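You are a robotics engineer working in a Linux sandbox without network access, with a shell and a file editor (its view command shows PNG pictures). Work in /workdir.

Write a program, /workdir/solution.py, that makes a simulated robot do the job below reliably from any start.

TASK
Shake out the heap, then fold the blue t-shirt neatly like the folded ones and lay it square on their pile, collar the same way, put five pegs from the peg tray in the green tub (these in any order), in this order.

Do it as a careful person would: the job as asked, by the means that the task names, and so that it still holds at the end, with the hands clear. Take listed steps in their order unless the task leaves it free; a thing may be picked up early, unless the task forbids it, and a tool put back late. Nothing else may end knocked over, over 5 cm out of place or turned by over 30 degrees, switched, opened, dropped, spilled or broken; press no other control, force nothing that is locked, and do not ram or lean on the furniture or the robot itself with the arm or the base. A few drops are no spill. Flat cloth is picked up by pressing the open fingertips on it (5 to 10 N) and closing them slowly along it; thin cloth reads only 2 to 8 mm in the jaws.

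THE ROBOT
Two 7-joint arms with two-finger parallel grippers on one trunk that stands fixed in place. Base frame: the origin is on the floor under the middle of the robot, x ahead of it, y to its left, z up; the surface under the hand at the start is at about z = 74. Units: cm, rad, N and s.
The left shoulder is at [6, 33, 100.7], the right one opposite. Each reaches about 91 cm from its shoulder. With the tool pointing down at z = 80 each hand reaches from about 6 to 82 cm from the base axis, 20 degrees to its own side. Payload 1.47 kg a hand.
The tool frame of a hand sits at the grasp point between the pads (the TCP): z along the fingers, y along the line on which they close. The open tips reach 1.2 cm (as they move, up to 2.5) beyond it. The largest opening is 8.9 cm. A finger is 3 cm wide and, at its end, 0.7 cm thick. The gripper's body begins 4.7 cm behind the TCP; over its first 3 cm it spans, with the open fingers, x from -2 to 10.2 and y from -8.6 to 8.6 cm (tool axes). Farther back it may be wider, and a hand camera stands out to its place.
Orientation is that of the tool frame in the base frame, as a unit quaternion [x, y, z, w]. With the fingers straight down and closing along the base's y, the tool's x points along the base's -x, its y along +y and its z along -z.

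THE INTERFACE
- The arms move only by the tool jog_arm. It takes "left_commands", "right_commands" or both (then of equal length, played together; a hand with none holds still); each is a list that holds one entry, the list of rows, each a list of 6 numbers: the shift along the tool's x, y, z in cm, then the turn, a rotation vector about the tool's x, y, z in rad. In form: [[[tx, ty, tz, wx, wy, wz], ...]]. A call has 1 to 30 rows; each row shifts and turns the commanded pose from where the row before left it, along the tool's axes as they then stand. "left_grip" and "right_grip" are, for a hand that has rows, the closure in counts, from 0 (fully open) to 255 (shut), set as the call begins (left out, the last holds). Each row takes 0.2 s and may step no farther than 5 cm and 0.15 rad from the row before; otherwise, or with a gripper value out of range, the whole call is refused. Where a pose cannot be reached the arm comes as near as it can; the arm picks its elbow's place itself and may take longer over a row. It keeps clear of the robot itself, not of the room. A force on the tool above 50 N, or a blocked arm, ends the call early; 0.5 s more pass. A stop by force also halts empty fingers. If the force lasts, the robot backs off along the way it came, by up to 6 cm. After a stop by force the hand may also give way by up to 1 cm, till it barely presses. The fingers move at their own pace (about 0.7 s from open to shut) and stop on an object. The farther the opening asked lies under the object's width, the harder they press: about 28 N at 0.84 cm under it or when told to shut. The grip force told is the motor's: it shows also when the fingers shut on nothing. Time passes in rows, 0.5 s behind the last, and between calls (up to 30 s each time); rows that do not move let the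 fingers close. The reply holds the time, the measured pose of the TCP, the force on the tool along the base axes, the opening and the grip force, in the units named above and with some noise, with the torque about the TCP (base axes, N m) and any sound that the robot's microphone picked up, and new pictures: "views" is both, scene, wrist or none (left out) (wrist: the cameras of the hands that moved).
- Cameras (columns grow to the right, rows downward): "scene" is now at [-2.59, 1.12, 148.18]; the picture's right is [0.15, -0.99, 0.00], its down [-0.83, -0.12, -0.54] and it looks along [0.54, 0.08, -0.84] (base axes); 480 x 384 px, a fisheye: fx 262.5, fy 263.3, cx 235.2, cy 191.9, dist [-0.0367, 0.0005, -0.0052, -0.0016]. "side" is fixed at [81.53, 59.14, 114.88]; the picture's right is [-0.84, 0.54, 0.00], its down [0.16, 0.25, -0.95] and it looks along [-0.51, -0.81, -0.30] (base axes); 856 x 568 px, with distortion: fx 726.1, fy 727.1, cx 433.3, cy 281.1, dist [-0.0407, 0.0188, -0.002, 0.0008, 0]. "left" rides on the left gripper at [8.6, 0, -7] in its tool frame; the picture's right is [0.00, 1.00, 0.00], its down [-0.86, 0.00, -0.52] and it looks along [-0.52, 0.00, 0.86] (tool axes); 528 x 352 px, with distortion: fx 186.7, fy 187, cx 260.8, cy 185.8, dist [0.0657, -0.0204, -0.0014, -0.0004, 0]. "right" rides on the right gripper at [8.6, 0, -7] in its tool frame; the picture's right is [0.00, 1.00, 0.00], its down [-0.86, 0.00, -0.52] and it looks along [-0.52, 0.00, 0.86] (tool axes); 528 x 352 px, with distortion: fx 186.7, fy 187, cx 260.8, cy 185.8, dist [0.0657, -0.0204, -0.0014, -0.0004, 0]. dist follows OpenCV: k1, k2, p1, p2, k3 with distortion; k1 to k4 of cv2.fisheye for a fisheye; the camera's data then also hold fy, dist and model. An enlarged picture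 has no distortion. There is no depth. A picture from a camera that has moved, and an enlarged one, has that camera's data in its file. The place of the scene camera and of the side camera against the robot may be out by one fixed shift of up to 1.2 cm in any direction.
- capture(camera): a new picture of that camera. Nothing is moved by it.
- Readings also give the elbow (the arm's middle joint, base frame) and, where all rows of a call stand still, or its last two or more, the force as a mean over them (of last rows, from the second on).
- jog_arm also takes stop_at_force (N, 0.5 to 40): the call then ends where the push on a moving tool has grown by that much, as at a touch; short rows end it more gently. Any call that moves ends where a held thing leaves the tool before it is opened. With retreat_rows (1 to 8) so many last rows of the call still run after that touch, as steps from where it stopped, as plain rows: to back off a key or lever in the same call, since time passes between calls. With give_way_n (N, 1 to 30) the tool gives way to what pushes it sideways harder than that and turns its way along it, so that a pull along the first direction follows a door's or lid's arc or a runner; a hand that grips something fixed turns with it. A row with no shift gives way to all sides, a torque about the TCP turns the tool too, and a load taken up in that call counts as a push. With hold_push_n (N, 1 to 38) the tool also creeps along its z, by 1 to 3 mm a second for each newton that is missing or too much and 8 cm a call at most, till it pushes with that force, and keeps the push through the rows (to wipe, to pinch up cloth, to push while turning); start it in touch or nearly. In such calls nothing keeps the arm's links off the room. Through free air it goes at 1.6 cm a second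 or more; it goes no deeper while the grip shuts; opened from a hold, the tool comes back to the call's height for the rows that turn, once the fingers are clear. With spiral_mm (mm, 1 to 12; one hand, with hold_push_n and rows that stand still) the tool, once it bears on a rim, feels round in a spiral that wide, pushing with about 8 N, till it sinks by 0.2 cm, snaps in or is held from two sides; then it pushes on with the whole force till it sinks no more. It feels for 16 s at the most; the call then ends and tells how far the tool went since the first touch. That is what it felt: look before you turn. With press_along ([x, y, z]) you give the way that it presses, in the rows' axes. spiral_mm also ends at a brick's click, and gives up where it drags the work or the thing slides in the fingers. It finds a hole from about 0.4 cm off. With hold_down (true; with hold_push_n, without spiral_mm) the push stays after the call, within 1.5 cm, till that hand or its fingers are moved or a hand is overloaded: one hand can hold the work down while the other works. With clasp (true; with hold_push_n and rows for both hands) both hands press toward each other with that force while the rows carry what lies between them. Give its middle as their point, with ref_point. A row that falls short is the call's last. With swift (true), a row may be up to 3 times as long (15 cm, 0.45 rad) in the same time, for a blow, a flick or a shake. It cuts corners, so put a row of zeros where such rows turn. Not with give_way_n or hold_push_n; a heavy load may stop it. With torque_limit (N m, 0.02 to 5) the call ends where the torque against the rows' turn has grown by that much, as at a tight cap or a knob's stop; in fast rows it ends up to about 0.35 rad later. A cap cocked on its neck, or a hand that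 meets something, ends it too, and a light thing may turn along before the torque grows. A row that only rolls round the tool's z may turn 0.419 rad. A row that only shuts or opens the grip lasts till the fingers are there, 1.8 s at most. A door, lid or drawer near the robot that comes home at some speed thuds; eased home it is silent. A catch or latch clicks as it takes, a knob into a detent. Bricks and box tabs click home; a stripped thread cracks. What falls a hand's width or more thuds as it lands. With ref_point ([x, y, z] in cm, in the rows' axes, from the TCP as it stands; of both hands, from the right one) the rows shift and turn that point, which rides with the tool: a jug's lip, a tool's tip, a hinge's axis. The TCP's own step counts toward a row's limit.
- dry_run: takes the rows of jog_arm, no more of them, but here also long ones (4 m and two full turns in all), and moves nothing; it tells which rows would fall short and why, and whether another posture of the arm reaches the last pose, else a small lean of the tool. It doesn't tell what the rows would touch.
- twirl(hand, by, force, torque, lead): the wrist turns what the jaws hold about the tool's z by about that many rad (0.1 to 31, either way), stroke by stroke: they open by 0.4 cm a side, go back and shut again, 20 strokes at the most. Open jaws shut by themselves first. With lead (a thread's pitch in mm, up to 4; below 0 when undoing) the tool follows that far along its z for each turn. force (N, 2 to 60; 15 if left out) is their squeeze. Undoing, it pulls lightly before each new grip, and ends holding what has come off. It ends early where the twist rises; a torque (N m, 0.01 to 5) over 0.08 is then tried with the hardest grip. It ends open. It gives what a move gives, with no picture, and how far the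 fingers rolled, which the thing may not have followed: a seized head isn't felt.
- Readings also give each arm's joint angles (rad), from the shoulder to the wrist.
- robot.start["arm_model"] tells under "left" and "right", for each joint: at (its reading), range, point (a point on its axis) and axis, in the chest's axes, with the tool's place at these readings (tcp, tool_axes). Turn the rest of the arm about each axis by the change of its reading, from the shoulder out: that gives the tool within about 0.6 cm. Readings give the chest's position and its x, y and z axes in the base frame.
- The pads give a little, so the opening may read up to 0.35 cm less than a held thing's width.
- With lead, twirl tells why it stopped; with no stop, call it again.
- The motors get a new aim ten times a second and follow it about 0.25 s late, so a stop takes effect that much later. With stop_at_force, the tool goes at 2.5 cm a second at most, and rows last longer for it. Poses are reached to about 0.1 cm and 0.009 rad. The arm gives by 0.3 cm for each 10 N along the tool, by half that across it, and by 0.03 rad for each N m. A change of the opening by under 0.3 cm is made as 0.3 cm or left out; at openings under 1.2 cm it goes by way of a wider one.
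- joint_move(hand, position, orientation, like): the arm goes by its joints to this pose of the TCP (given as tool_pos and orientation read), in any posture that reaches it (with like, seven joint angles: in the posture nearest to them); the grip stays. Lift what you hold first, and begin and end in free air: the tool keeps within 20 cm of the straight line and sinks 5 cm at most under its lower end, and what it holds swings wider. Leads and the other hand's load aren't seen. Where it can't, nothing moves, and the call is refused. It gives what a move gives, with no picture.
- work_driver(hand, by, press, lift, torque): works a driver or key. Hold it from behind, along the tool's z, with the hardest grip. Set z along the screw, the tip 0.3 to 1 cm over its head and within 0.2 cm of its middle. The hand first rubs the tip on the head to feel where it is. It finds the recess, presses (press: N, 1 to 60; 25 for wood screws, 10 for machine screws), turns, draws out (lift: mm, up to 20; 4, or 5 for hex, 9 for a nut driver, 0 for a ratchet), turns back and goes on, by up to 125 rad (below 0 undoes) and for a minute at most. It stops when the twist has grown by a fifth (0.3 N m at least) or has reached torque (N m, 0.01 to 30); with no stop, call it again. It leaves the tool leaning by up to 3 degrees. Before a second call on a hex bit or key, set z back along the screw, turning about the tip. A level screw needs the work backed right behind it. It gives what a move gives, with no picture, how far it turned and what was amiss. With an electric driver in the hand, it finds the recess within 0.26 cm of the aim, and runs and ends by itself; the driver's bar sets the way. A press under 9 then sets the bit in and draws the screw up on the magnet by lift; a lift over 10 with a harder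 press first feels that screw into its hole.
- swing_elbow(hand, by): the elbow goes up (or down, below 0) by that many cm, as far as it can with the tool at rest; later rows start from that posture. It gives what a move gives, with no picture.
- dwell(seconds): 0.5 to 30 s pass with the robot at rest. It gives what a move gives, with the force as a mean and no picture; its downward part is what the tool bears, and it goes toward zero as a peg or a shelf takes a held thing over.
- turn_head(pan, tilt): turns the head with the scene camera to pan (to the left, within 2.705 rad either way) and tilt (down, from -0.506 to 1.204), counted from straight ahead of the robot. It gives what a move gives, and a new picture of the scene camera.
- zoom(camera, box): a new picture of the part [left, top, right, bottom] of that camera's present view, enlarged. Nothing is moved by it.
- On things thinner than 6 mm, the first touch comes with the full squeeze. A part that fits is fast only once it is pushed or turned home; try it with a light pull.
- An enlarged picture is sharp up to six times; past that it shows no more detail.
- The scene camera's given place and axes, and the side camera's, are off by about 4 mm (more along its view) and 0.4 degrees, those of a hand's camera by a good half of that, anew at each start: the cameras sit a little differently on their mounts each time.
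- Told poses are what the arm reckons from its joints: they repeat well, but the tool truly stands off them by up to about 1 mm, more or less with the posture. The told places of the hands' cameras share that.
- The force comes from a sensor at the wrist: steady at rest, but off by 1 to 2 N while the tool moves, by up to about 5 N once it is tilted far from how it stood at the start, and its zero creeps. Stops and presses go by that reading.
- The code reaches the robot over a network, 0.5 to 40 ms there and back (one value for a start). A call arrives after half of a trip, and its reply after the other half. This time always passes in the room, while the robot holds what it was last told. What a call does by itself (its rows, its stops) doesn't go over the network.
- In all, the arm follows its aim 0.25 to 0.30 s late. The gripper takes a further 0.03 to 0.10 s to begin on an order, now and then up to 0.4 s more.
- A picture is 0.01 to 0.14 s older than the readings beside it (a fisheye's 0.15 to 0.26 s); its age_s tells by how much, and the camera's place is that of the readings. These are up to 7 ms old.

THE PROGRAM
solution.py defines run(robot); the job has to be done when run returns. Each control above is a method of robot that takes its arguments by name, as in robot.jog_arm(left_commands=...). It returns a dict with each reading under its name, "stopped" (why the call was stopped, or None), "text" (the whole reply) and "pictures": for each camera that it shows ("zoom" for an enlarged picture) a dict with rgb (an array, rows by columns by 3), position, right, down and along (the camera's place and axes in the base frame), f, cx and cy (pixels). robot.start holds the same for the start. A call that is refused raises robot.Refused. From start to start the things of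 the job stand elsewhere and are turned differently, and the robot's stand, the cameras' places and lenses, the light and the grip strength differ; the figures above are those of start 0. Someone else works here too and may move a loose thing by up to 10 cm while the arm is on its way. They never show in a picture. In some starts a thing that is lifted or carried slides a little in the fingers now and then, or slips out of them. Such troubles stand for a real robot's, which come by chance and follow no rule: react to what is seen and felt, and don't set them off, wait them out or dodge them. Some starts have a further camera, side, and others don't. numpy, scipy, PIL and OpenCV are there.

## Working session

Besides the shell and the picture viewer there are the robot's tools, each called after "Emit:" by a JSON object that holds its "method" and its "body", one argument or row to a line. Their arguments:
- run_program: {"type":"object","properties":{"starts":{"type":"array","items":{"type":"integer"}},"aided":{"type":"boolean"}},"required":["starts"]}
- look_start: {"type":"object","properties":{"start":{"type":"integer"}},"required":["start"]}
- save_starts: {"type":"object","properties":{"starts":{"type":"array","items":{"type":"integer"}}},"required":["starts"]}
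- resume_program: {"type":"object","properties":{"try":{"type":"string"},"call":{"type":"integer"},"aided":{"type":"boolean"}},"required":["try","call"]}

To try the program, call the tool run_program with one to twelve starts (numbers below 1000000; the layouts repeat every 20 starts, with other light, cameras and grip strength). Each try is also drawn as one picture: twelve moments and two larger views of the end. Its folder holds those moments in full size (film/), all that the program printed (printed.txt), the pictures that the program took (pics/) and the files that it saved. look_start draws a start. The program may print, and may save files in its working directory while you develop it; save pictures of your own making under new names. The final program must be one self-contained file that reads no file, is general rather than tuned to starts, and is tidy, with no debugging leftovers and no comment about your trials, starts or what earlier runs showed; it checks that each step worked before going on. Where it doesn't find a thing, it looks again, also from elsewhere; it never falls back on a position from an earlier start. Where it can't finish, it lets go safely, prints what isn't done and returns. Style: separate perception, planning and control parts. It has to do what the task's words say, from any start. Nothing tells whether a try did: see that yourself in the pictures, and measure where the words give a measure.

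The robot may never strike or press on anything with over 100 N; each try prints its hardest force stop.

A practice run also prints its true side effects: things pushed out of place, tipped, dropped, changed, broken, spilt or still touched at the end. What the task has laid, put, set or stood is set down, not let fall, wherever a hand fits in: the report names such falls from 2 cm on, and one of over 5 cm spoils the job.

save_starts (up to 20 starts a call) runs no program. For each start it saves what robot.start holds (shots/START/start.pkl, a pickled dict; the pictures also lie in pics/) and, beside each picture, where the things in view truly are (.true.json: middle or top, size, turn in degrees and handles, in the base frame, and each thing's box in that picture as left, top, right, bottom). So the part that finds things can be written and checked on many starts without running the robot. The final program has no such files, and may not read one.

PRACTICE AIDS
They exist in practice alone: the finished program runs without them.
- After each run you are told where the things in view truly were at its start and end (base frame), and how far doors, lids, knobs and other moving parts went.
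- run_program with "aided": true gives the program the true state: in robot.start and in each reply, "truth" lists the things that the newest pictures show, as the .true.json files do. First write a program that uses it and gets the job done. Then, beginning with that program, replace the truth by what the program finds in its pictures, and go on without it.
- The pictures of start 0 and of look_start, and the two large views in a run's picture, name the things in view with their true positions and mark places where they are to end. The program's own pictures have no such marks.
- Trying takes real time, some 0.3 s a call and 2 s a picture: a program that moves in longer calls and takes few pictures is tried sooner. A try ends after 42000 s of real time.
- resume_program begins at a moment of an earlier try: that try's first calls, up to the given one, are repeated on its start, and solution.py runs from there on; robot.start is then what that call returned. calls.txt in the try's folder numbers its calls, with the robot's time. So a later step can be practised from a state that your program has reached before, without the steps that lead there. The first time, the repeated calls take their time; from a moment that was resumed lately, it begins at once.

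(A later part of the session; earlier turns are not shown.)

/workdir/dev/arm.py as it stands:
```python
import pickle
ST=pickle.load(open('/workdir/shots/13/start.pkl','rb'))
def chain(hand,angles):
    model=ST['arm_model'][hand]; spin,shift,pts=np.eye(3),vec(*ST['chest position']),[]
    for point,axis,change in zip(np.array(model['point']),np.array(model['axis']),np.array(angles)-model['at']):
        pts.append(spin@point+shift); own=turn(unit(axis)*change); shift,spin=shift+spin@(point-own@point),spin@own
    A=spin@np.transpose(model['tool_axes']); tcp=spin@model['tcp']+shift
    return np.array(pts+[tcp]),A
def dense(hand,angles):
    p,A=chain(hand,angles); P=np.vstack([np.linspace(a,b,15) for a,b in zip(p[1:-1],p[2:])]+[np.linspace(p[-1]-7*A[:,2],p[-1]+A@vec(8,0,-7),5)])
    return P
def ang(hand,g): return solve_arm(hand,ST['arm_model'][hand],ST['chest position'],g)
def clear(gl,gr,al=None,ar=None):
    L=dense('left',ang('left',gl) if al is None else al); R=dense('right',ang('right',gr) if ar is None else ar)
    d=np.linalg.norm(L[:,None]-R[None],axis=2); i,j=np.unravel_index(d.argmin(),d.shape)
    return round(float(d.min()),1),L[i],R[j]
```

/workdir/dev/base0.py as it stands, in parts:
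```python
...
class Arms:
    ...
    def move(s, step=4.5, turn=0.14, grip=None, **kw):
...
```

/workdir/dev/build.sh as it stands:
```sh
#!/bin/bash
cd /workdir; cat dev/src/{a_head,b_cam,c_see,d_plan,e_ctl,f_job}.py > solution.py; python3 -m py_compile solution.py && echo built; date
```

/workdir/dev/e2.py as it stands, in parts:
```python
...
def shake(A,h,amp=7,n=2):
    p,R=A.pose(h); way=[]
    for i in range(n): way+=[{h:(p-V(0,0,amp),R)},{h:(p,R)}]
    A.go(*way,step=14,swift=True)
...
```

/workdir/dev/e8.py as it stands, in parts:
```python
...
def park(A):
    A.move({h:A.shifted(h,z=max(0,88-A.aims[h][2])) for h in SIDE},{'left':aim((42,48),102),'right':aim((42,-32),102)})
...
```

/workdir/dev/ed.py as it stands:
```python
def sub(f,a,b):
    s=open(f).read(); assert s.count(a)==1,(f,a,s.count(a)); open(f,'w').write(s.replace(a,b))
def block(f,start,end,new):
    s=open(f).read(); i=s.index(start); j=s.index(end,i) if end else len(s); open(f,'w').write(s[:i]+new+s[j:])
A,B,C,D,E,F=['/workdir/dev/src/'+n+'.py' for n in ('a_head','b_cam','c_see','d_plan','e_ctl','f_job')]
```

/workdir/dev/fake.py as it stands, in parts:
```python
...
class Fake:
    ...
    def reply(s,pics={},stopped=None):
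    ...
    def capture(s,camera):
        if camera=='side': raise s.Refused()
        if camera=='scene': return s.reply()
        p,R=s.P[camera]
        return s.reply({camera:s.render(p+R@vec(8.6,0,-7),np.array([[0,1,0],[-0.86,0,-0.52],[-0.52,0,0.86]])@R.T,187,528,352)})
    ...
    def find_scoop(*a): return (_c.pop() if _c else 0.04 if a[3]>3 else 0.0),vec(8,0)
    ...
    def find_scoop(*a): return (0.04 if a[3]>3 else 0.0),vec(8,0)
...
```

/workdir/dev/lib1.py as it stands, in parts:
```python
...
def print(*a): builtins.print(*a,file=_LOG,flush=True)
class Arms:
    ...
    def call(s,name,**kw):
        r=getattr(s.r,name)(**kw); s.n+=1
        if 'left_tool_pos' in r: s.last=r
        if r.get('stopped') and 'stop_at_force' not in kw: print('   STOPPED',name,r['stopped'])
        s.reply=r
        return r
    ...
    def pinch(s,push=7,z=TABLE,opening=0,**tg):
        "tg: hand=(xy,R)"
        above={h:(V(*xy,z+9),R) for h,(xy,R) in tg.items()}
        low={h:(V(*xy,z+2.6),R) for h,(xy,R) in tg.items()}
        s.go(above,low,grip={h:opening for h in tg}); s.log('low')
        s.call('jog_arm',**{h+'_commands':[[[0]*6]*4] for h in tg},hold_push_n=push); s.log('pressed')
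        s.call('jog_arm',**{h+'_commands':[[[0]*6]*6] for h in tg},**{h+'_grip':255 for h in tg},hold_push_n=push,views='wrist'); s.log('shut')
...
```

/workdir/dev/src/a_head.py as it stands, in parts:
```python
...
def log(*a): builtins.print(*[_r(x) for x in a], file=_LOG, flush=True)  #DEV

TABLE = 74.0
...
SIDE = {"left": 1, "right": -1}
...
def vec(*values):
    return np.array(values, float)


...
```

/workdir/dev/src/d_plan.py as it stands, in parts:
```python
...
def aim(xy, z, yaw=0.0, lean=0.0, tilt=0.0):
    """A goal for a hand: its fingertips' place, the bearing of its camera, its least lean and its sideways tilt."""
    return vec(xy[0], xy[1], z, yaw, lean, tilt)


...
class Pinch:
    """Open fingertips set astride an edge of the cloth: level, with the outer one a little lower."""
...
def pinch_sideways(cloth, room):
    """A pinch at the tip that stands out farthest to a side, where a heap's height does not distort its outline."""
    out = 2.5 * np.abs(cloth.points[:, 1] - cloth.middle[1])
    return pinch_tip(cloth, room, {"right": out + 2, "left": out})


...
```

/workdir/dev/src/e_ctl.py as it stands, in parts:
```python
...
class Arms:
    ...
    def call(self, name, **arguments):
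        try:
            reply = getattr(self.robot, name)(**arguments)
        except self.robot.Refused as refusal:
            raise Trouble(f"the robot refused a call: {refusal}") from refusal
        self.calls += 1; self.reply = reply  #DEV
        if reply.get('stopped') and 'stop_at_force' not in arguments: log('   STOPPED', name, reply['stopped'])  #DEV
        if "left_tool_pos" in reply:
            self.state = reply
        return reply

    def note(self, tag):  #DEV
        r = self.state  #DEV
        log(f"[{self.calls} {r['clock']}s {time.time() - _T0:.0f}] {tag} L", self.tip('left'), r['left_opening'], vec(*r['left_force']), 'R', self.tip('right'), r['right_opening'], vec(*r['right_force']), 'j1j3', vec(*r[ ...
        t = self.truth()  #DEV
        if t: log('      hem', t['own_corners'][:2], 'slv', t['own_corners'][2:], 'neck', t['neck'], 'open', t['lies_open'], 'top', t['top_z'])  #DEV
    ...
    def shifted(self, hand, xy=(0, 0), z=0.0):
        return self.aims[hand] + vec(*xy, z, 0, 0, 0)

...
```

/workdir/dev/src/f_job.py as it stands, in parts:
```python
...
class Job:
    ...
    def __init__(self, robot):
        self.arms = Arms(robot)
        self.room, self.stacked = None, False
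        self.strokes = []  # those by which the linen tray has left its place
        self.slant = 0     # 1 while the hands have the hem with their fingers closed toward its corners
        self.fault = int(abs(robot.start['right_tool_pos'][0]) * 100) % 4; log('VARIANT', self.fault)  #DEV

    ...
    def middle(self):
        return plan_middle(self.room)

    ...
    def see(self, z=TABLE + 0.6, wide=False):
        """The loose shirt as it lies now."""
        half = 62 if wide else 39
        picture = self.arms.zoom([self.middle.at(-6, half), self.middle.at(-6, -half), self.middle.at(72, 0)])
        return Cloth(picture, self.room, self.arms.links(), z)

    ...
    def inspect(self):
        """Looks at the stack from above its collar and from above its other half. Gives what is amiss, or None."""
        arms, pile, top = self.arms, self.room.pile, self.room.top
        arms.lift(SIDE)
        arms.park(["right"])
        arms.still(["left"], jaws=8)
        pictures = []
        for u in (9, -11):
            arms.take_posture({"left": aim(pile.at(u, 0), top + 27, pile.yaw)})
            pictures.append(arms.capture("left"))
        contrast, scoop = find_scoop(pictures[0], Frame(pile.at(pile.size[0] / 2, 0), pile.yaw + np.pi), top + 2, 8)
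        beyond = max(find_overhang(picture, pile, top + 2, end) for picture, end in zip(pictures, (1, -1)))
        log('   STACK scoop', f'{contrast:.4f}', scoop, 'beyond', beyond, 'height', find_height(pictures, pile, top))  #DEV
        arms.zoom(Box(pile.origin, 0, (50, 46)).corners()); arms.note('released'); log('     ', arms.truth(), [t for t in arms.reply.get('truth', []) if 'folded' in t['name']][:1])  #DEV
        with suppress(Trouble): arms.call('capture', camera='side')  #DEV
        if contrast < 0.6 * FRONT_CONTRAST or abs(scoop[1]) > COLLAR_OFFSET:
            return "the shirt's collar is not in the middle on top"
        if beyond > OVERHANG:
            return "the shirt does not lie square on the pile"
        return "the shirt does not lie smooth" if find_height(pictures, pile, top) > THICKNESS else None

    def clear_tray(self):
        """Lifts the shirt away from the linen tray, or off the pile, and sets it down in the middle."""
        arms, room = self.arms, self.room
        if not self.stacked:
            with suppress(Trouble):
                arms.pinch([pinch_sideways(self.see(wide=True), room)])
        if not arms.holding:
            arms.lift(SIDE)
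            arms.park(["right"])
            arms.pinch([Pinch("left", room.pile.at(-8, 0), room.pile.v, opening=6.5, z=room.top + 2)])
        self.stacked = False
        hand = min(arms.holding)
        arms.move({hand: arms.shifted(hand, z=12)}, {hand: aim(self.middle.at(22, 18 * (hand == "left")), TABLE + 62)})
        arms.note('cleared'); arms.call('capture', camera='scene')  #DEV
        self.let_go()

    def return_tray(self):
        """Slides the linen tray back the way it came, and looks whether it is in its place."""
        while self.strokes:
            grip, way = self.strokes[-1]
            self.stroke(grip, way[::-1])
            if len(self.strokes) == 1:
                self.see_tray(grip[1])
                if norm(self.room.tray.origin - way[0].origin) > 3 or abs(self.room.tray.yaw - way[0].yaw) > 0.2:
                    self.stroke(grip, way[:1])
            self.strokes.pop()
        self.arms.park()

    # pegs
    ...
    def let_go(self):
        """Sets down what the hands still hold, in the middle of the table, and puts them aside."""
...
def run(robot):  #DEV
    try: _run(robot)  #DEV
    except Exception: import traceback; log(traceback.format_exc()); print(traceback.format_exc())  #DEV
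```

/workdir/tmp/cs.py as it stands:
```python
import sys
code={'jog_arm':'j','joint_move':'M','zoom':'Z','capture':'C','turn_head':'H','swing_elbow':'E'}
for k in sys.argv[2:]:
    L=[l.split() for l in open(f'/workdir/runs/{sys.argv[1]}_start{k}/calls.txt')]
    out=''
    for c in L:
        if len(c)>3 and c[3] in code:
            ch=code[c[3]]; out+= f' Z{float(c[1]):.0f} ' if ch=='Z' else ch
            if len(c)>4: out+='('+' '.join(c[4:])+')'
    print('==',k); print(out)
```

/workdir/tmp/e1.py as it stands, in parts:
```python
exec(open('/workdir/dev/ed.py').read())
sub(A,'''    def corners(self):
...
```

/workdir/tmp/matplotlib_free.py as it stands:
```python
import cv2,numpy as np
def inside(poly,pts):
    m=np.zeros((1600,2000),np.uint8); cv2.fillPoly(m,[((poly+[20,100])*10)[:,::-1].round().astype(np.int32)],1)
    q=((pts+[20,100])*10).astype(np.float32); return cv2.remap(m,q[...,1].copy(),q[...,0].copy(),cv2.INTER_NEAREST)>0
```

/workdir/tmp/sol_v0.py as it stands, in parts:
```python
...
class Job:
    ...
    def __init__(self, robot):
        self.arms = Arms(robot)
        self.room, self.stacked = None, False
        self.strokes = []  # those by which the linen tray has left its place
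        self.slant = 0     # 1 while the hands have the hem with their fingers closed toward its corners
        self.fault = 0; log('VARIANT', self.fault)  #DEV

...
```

```bash
cd /workdir && python3 tmp/cs.py 041 113 115; python3 - <<'EOF'
import cv2,numpy as np
ims=[cv2.imread(f'/workdir/runs/041_start{k}/film.png')[:600] for k in (112,113,115)]
cv2.imwrite('/workdir/tmp/a.png',np.vstack(ims))
EOF
```

```text
== 113
MMH Z8 MjjjjjC Z19  Z19 MC Z21 MCM Z24 M Z25  Z25 Mjjjjjj Z47 Mjjjjjjjjjjjjjjjjjjj Z86 jjMjjjjjjjjjjjjjjj Z122 jjMMjjjjjjjjjjj Z156  Z156 jj Z162 j Z163 jjjjMM Z171 MMjjjjj Z185 j Z188 j Z194 j Z195 j Z196 jjjjMM Z207 MMjjjjjjjjjMM Z234 jjCMjjjjjjjjMjjjjjjjMjjjjjjjMCM Z306 MMjjjjjjjjjjjjjMjMCMCMjjjjjjjjjjMMjjjjjjMjjjjjjjMjjjjjjjjjMCjCM Z461 Mjjjjjj Z482 Mjjjjjjjjjjjjjjj Z522 jjMjjjjjjjjjjjjjjj Z563 jjMjjjjjjjjjjjjj Z596 jjMjjjjjjjjjjjjjjj Z633 jjMjjjjjjjjjjjjjjj Z672 jjMjjjjjjjjjjjjjjj Z714 jjMMjjjjjjjjjjj Z749  Z750 jjjjjjMM Z775 MMjjjjjjjjjjjjjj Z813 jjjjjjjj Z834 jjjjjjjjjjjjjjj Z868 jjMjjjjjjjjjjjjjjjj Z911 jjjjjjjjjjjMjjjjjM Z936 Mjjjjjjj Z963 Mjjjjjjjjjjjjjjjjj Z1002 jjMjjjjjjjjjjjjjj Z1040 jjMMjjjjjjjjjjjj Z1074 jjjjjjj Z1091 jjjjjjjjjjjjj Z1125 jjMjjjjjjjjjjjjjjjjjjj Z1167 jjMjjjjjjjjjjjjjjjj Z1204 jjMMjjjjjjjjjjjj Z1241  Z1241 jj Z1247 j Z1248 jjjjMM Z1256 MMjjjjj Z1268 j Z1272 j Z1277 j Z1278 jjjjMM Z1289 MMjjjjjjjjjMM Z1317 jjCMjjjjjjjjMjjjjjjjMjjjjjjjMCM Z1396 MMjjjjjjjjjjjjjMjMCMCMjjjjjjMjjjjjjjMjjjjjjjjjMCjCM Z1522 jCjjjjjCjjjjM Z1540 jCjjjjjCjCjjjjM Z1561 jCjjjjjCjjjjM Z1579 jCjjjjjCjjjjM Z1596 jCjjjjjCjCjjjjM Z1616 
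== 115
MMH Z8 MjjjjjC Z21  Z21 MC Z22 MCjCM Z30 M Z32  Z32 Mjjjjjj Z53 Mjjjjjjjjjjjjjjjjjjj Z93 jjMjjjjjjjjjjjjjjjj Z130 jjMMjjjjjjjjjjjj Z167  Z167 jj Z175 j Z176 jjjjMM Z185 MMjjjjj Z199 j Z203 j Z208 j Z209 jjjjMM Z219 MMjjjjjjjjjMM Z253 jMCMjjjjjjjjMjjjjjjjMjjjjjjjMCM Z335 MMjjjjjjjjjjjjjMjMCMCMjjjjjjjjjjMMjjjjjjMjjjjjjjMjjjjjjjjjMCjCM Z496 Mjjjjjj Z519 Mjjjjjjjjjjjjjjjj Z556 jjMjjjjjjjjjjjj Z590 jjMjjjjjjjjjjj Z620 jjMjjjjjjjjjjjjj Z656 jjMjjjjjjjjjjjjjj Z692 jjMjjjjjjjjjjjjjjjj Z732 jjMjjjjjjjjjjjjjj Z774 jjMjjjjjjjjMM Z800 Mjjjjjj Z825 Mjjjjjjjjjjjjjjj Z865 jjMMjjjjjjjjjjjj Z902  Z902 jjjjjjMM Z928 MMjjjjjjjjjjjjj Z968  Z968 jj Z974 j Z975 jjjjMM Z985 MMjjjjj Z998 j Z1000 j Z1000 j Z1004 j Z1011 j Z1017 j Z1018 jjjjMM Z1028 j Z1030 Mjjjjjj Z1052 jjjjjjjjjMjjjjjM Z1074 Mjjjjjj Z1097 Mjjjjjjjjjjjjjj Z1129 jjMjjjjjjjjjjjjjj Z1166 jjMjjjjjjjjjjjjjj Z1204 jjMjjjjjjjjjjjjjjjj Z1242 jjMjjjjjjjjjjjjjjj Z1282 jjMjjjjjjjjjjjjjjjjjjj Z1326 jjMjjjjjjjjjjjjjj Z1360 jjMMjjjjjjjjjjjjjjjjMM Z1414 MMjjjjjjjjjjjjjjj Z1453 jjjjjjjjjjjjjj Z1486 jjMjjjjjjjjjjjjjj Z1521 jjMjjjjjjjjjjjjjjjjjjj Z1568 jjMjjjjjjjjjjjjjjjj Z1606 jjMMjjjjjjjjjjjj Z1644 jjjjjjjjj Z1666  Z1666 jjjjjjMM Z1693 MMjjjjjjjjjjjj Z1732  Z1732 jj Z1738 j Z1739 jjjjMM Z1749 MMjjjjj Z1762 j Z1766 j Z1771 jjjjMM Z1782 MMjjjjjjjjjMM Z1814 jMCMjjjjjjjjMjjjjjjjMjjjjjjjMCM Z1890 MMjjjjjjjjjjjjjMjMCMCMjjjjjjMjjjjjjjMjjjjjjjjjMCjCM Z2021 jCjjjjjCjCjjjjM Z2041 jCjjjjjCjCjjjjM Z2061 jCjjjjjCjCjjjjM Z2082 jCjjjjjCjCjjjjM Z2102 jCjjjjjCjCjjjjM Z2123 
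```

View /workdir/tmp/a.png

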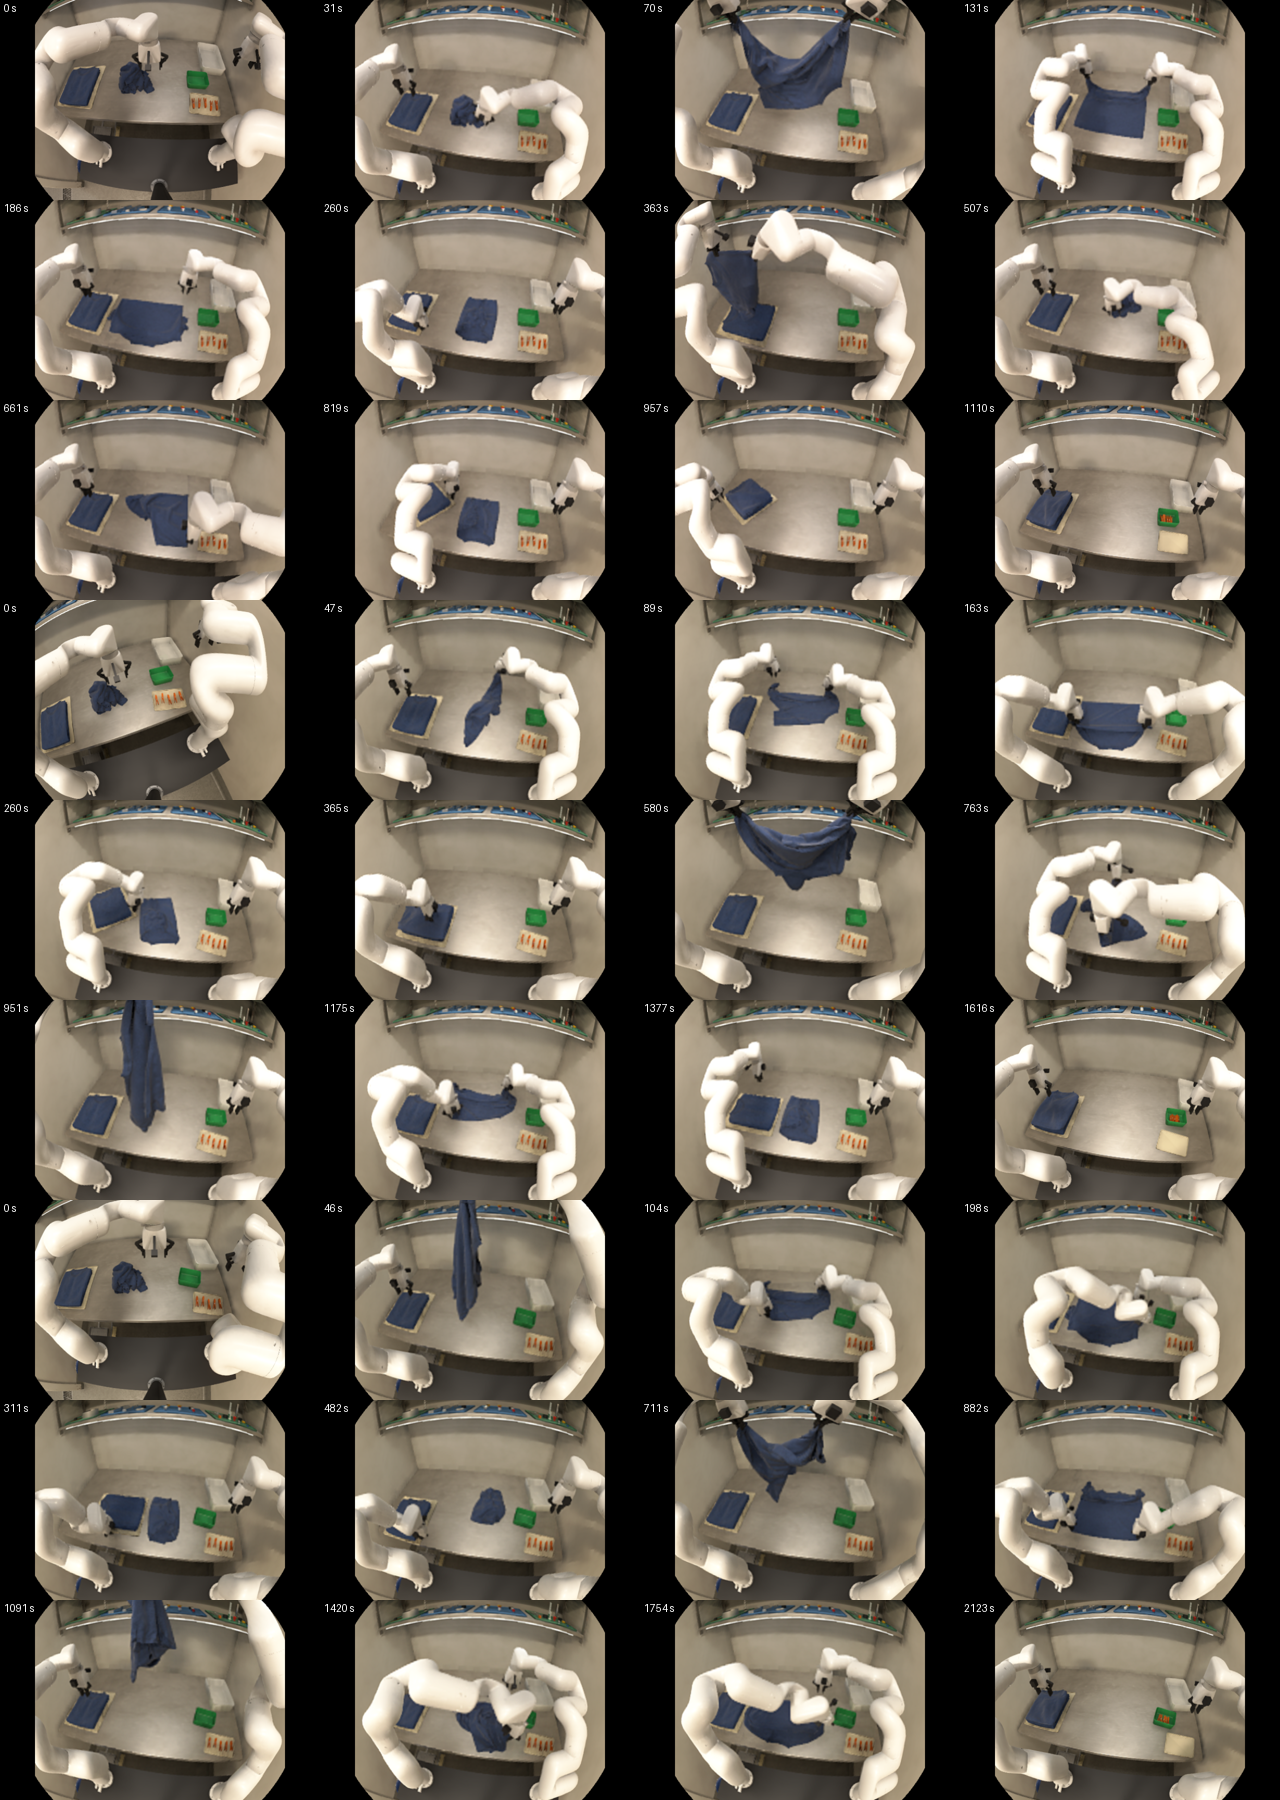

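```bash
cd /workdir && python3 - <<'EOF'
exec(open('/workdir/dev/ed.py').read())
sub(F,"self.fault = int(abs(robot.start['right_tool_pos'][0]) * 100) % 4;","self.fault = 0;")
block(F,'    def clear_tray(self):','    def return_tray(','''    def clear_tray(self):
        """Lifts the shirt away from the linen tray, or off the pile by its collar, and lays it down unfolded."""
        arms, room = self.arms, self.room
        pinches = [Pinch("left", room.pile.at(u, 0), room.pile.v, opening=6.5, z=room.top + 2)
                   for u in (room.pile.size[0] / 2 - 2.3, -8)]
        if not self.stacked:
            with suppress(Trouble):
                pinches[0] = pinch_sideways(self.see(wide=True), room)
        hand = self.pinch_either(pinches)
        self.stacked = False
        at = lambda u, v, z: {hand: aim(self.middle.at(u, v), TABLE + z)}
        arms.move({hand: arms.shifted(hand, z=20)}, at(22, 18 * (hand == "left"), 62), at(19, 2 * SIDE[hand], 78))
        arms.shake(vec(0, 0, 11), 3)
        arms.note('cleared'); arms.call('capture', camera='scene')  #DEV
        arms.move(at(8, 0, 77), at(26, 0, 52), at(46, 0, 26), at(52, 0, 3), step=4)
        self.let_go()
        arms.call('capture', camera='scene'); arms.note('laid down')  #DEV

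    def pinch_either(self, pinches):
        """Tries one pinch and, if that gets nothing, the other. Gives the hand that holds."""
        try:
            self.arms.pinch(pinches[:1])
        except Trouble:
            self.let_go()
            self.arms.pinch(pinches[1:])
        return min(self.arms.holding)

''')
sub(F,'''        contrast, scoop = find_scoop(pictures[0]''','''        for u, v in ((-24, 0), (9, -13.6), (9, 13.6)): arms.move({"left": aim(pile.at(u, v), top + 27, pile.yaw)}); pictures.append(arms.capture("left"))  #DEV
        import pickle; pickle.dump(dict(pics=[p.data for p in pictures], pile=(pile.origin, pile.yaw, pile.size), top=top, truth=arms.reply.get('truth')), open(f'stack{arms.calls}.pkl', 'wb')); pictures = pictures[:2]  #DEV
        arms.park()  #DEV
        contrast, scoop = find_scoop(pictures[0]''')
sub(E,'''        self.calls += 1; self.reply = reply  #DEV
''','''        self.calls += 1; self.reply = reply  #DEV
        if time.time() - _T0 > 8600: raise RuntimeError('DEV time is up')  #DEV
''')
EOF
bash dev/build.sh; cd tmp && timeout 400 python3 /workdir/dev/fake.py 2>&1 | grep -E "VARIANT|INJECT|TROUBLE|AMISS|Traceback|Error|cleared|laid down|STACK|Not done|^rows" | cut -c1-160; rm -f stack*.pkl
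```

```text
built
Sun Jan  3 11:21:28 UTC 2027
VARIANT 0
   STACK scoop 0.0400 [8. 0.] beyond -0.0 height 3.0
INJECT 0 None
AMISS injected
[207 338.7s 17] cleared L [ 42.9   5.1 152. ] 0.5 [ -0.3 -10.2 -13.7] R [ 42. -32. 102.] 0.5 [ 0.3 10.2 13.7] j1j3 [-0.2 -0.3] [0. 0.]
[214 349.8s 17] laid down L [ 42.  48. 102.] 3.03 [ -0.  -31.2  -0. ] R [ 42. -32. 102.] 3.03 [ 0.  31.2  0. ] j1j3 [-0.2 -0.2] [0. 0.]
TROUBLE a sleeve can't be reached
TROUBLE a sleeve can't be reached
TROUBLE a sleeve can't be reached
TROUBLE a sleeve can't be reached
Not done: a sleeve can't be reached
Not done: the shirt is not on the pile, and so the pegs are left in their tray
rows 791.8 tray <[52.  59.9] 2.9 [39. 34.]>
```

```bash
cd /workdir && python3 - <<'EOF'
exec(open('/workdir/dev/ed.py').read())
sub(F,"log(traceback.format_exc()); print(traceback.format_exc())  #DEV","log(traceback.format_exc()); raise  #DEV")
EOF
bash dev/build.sh
```

```text
built
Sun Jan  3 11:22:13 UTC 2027
```

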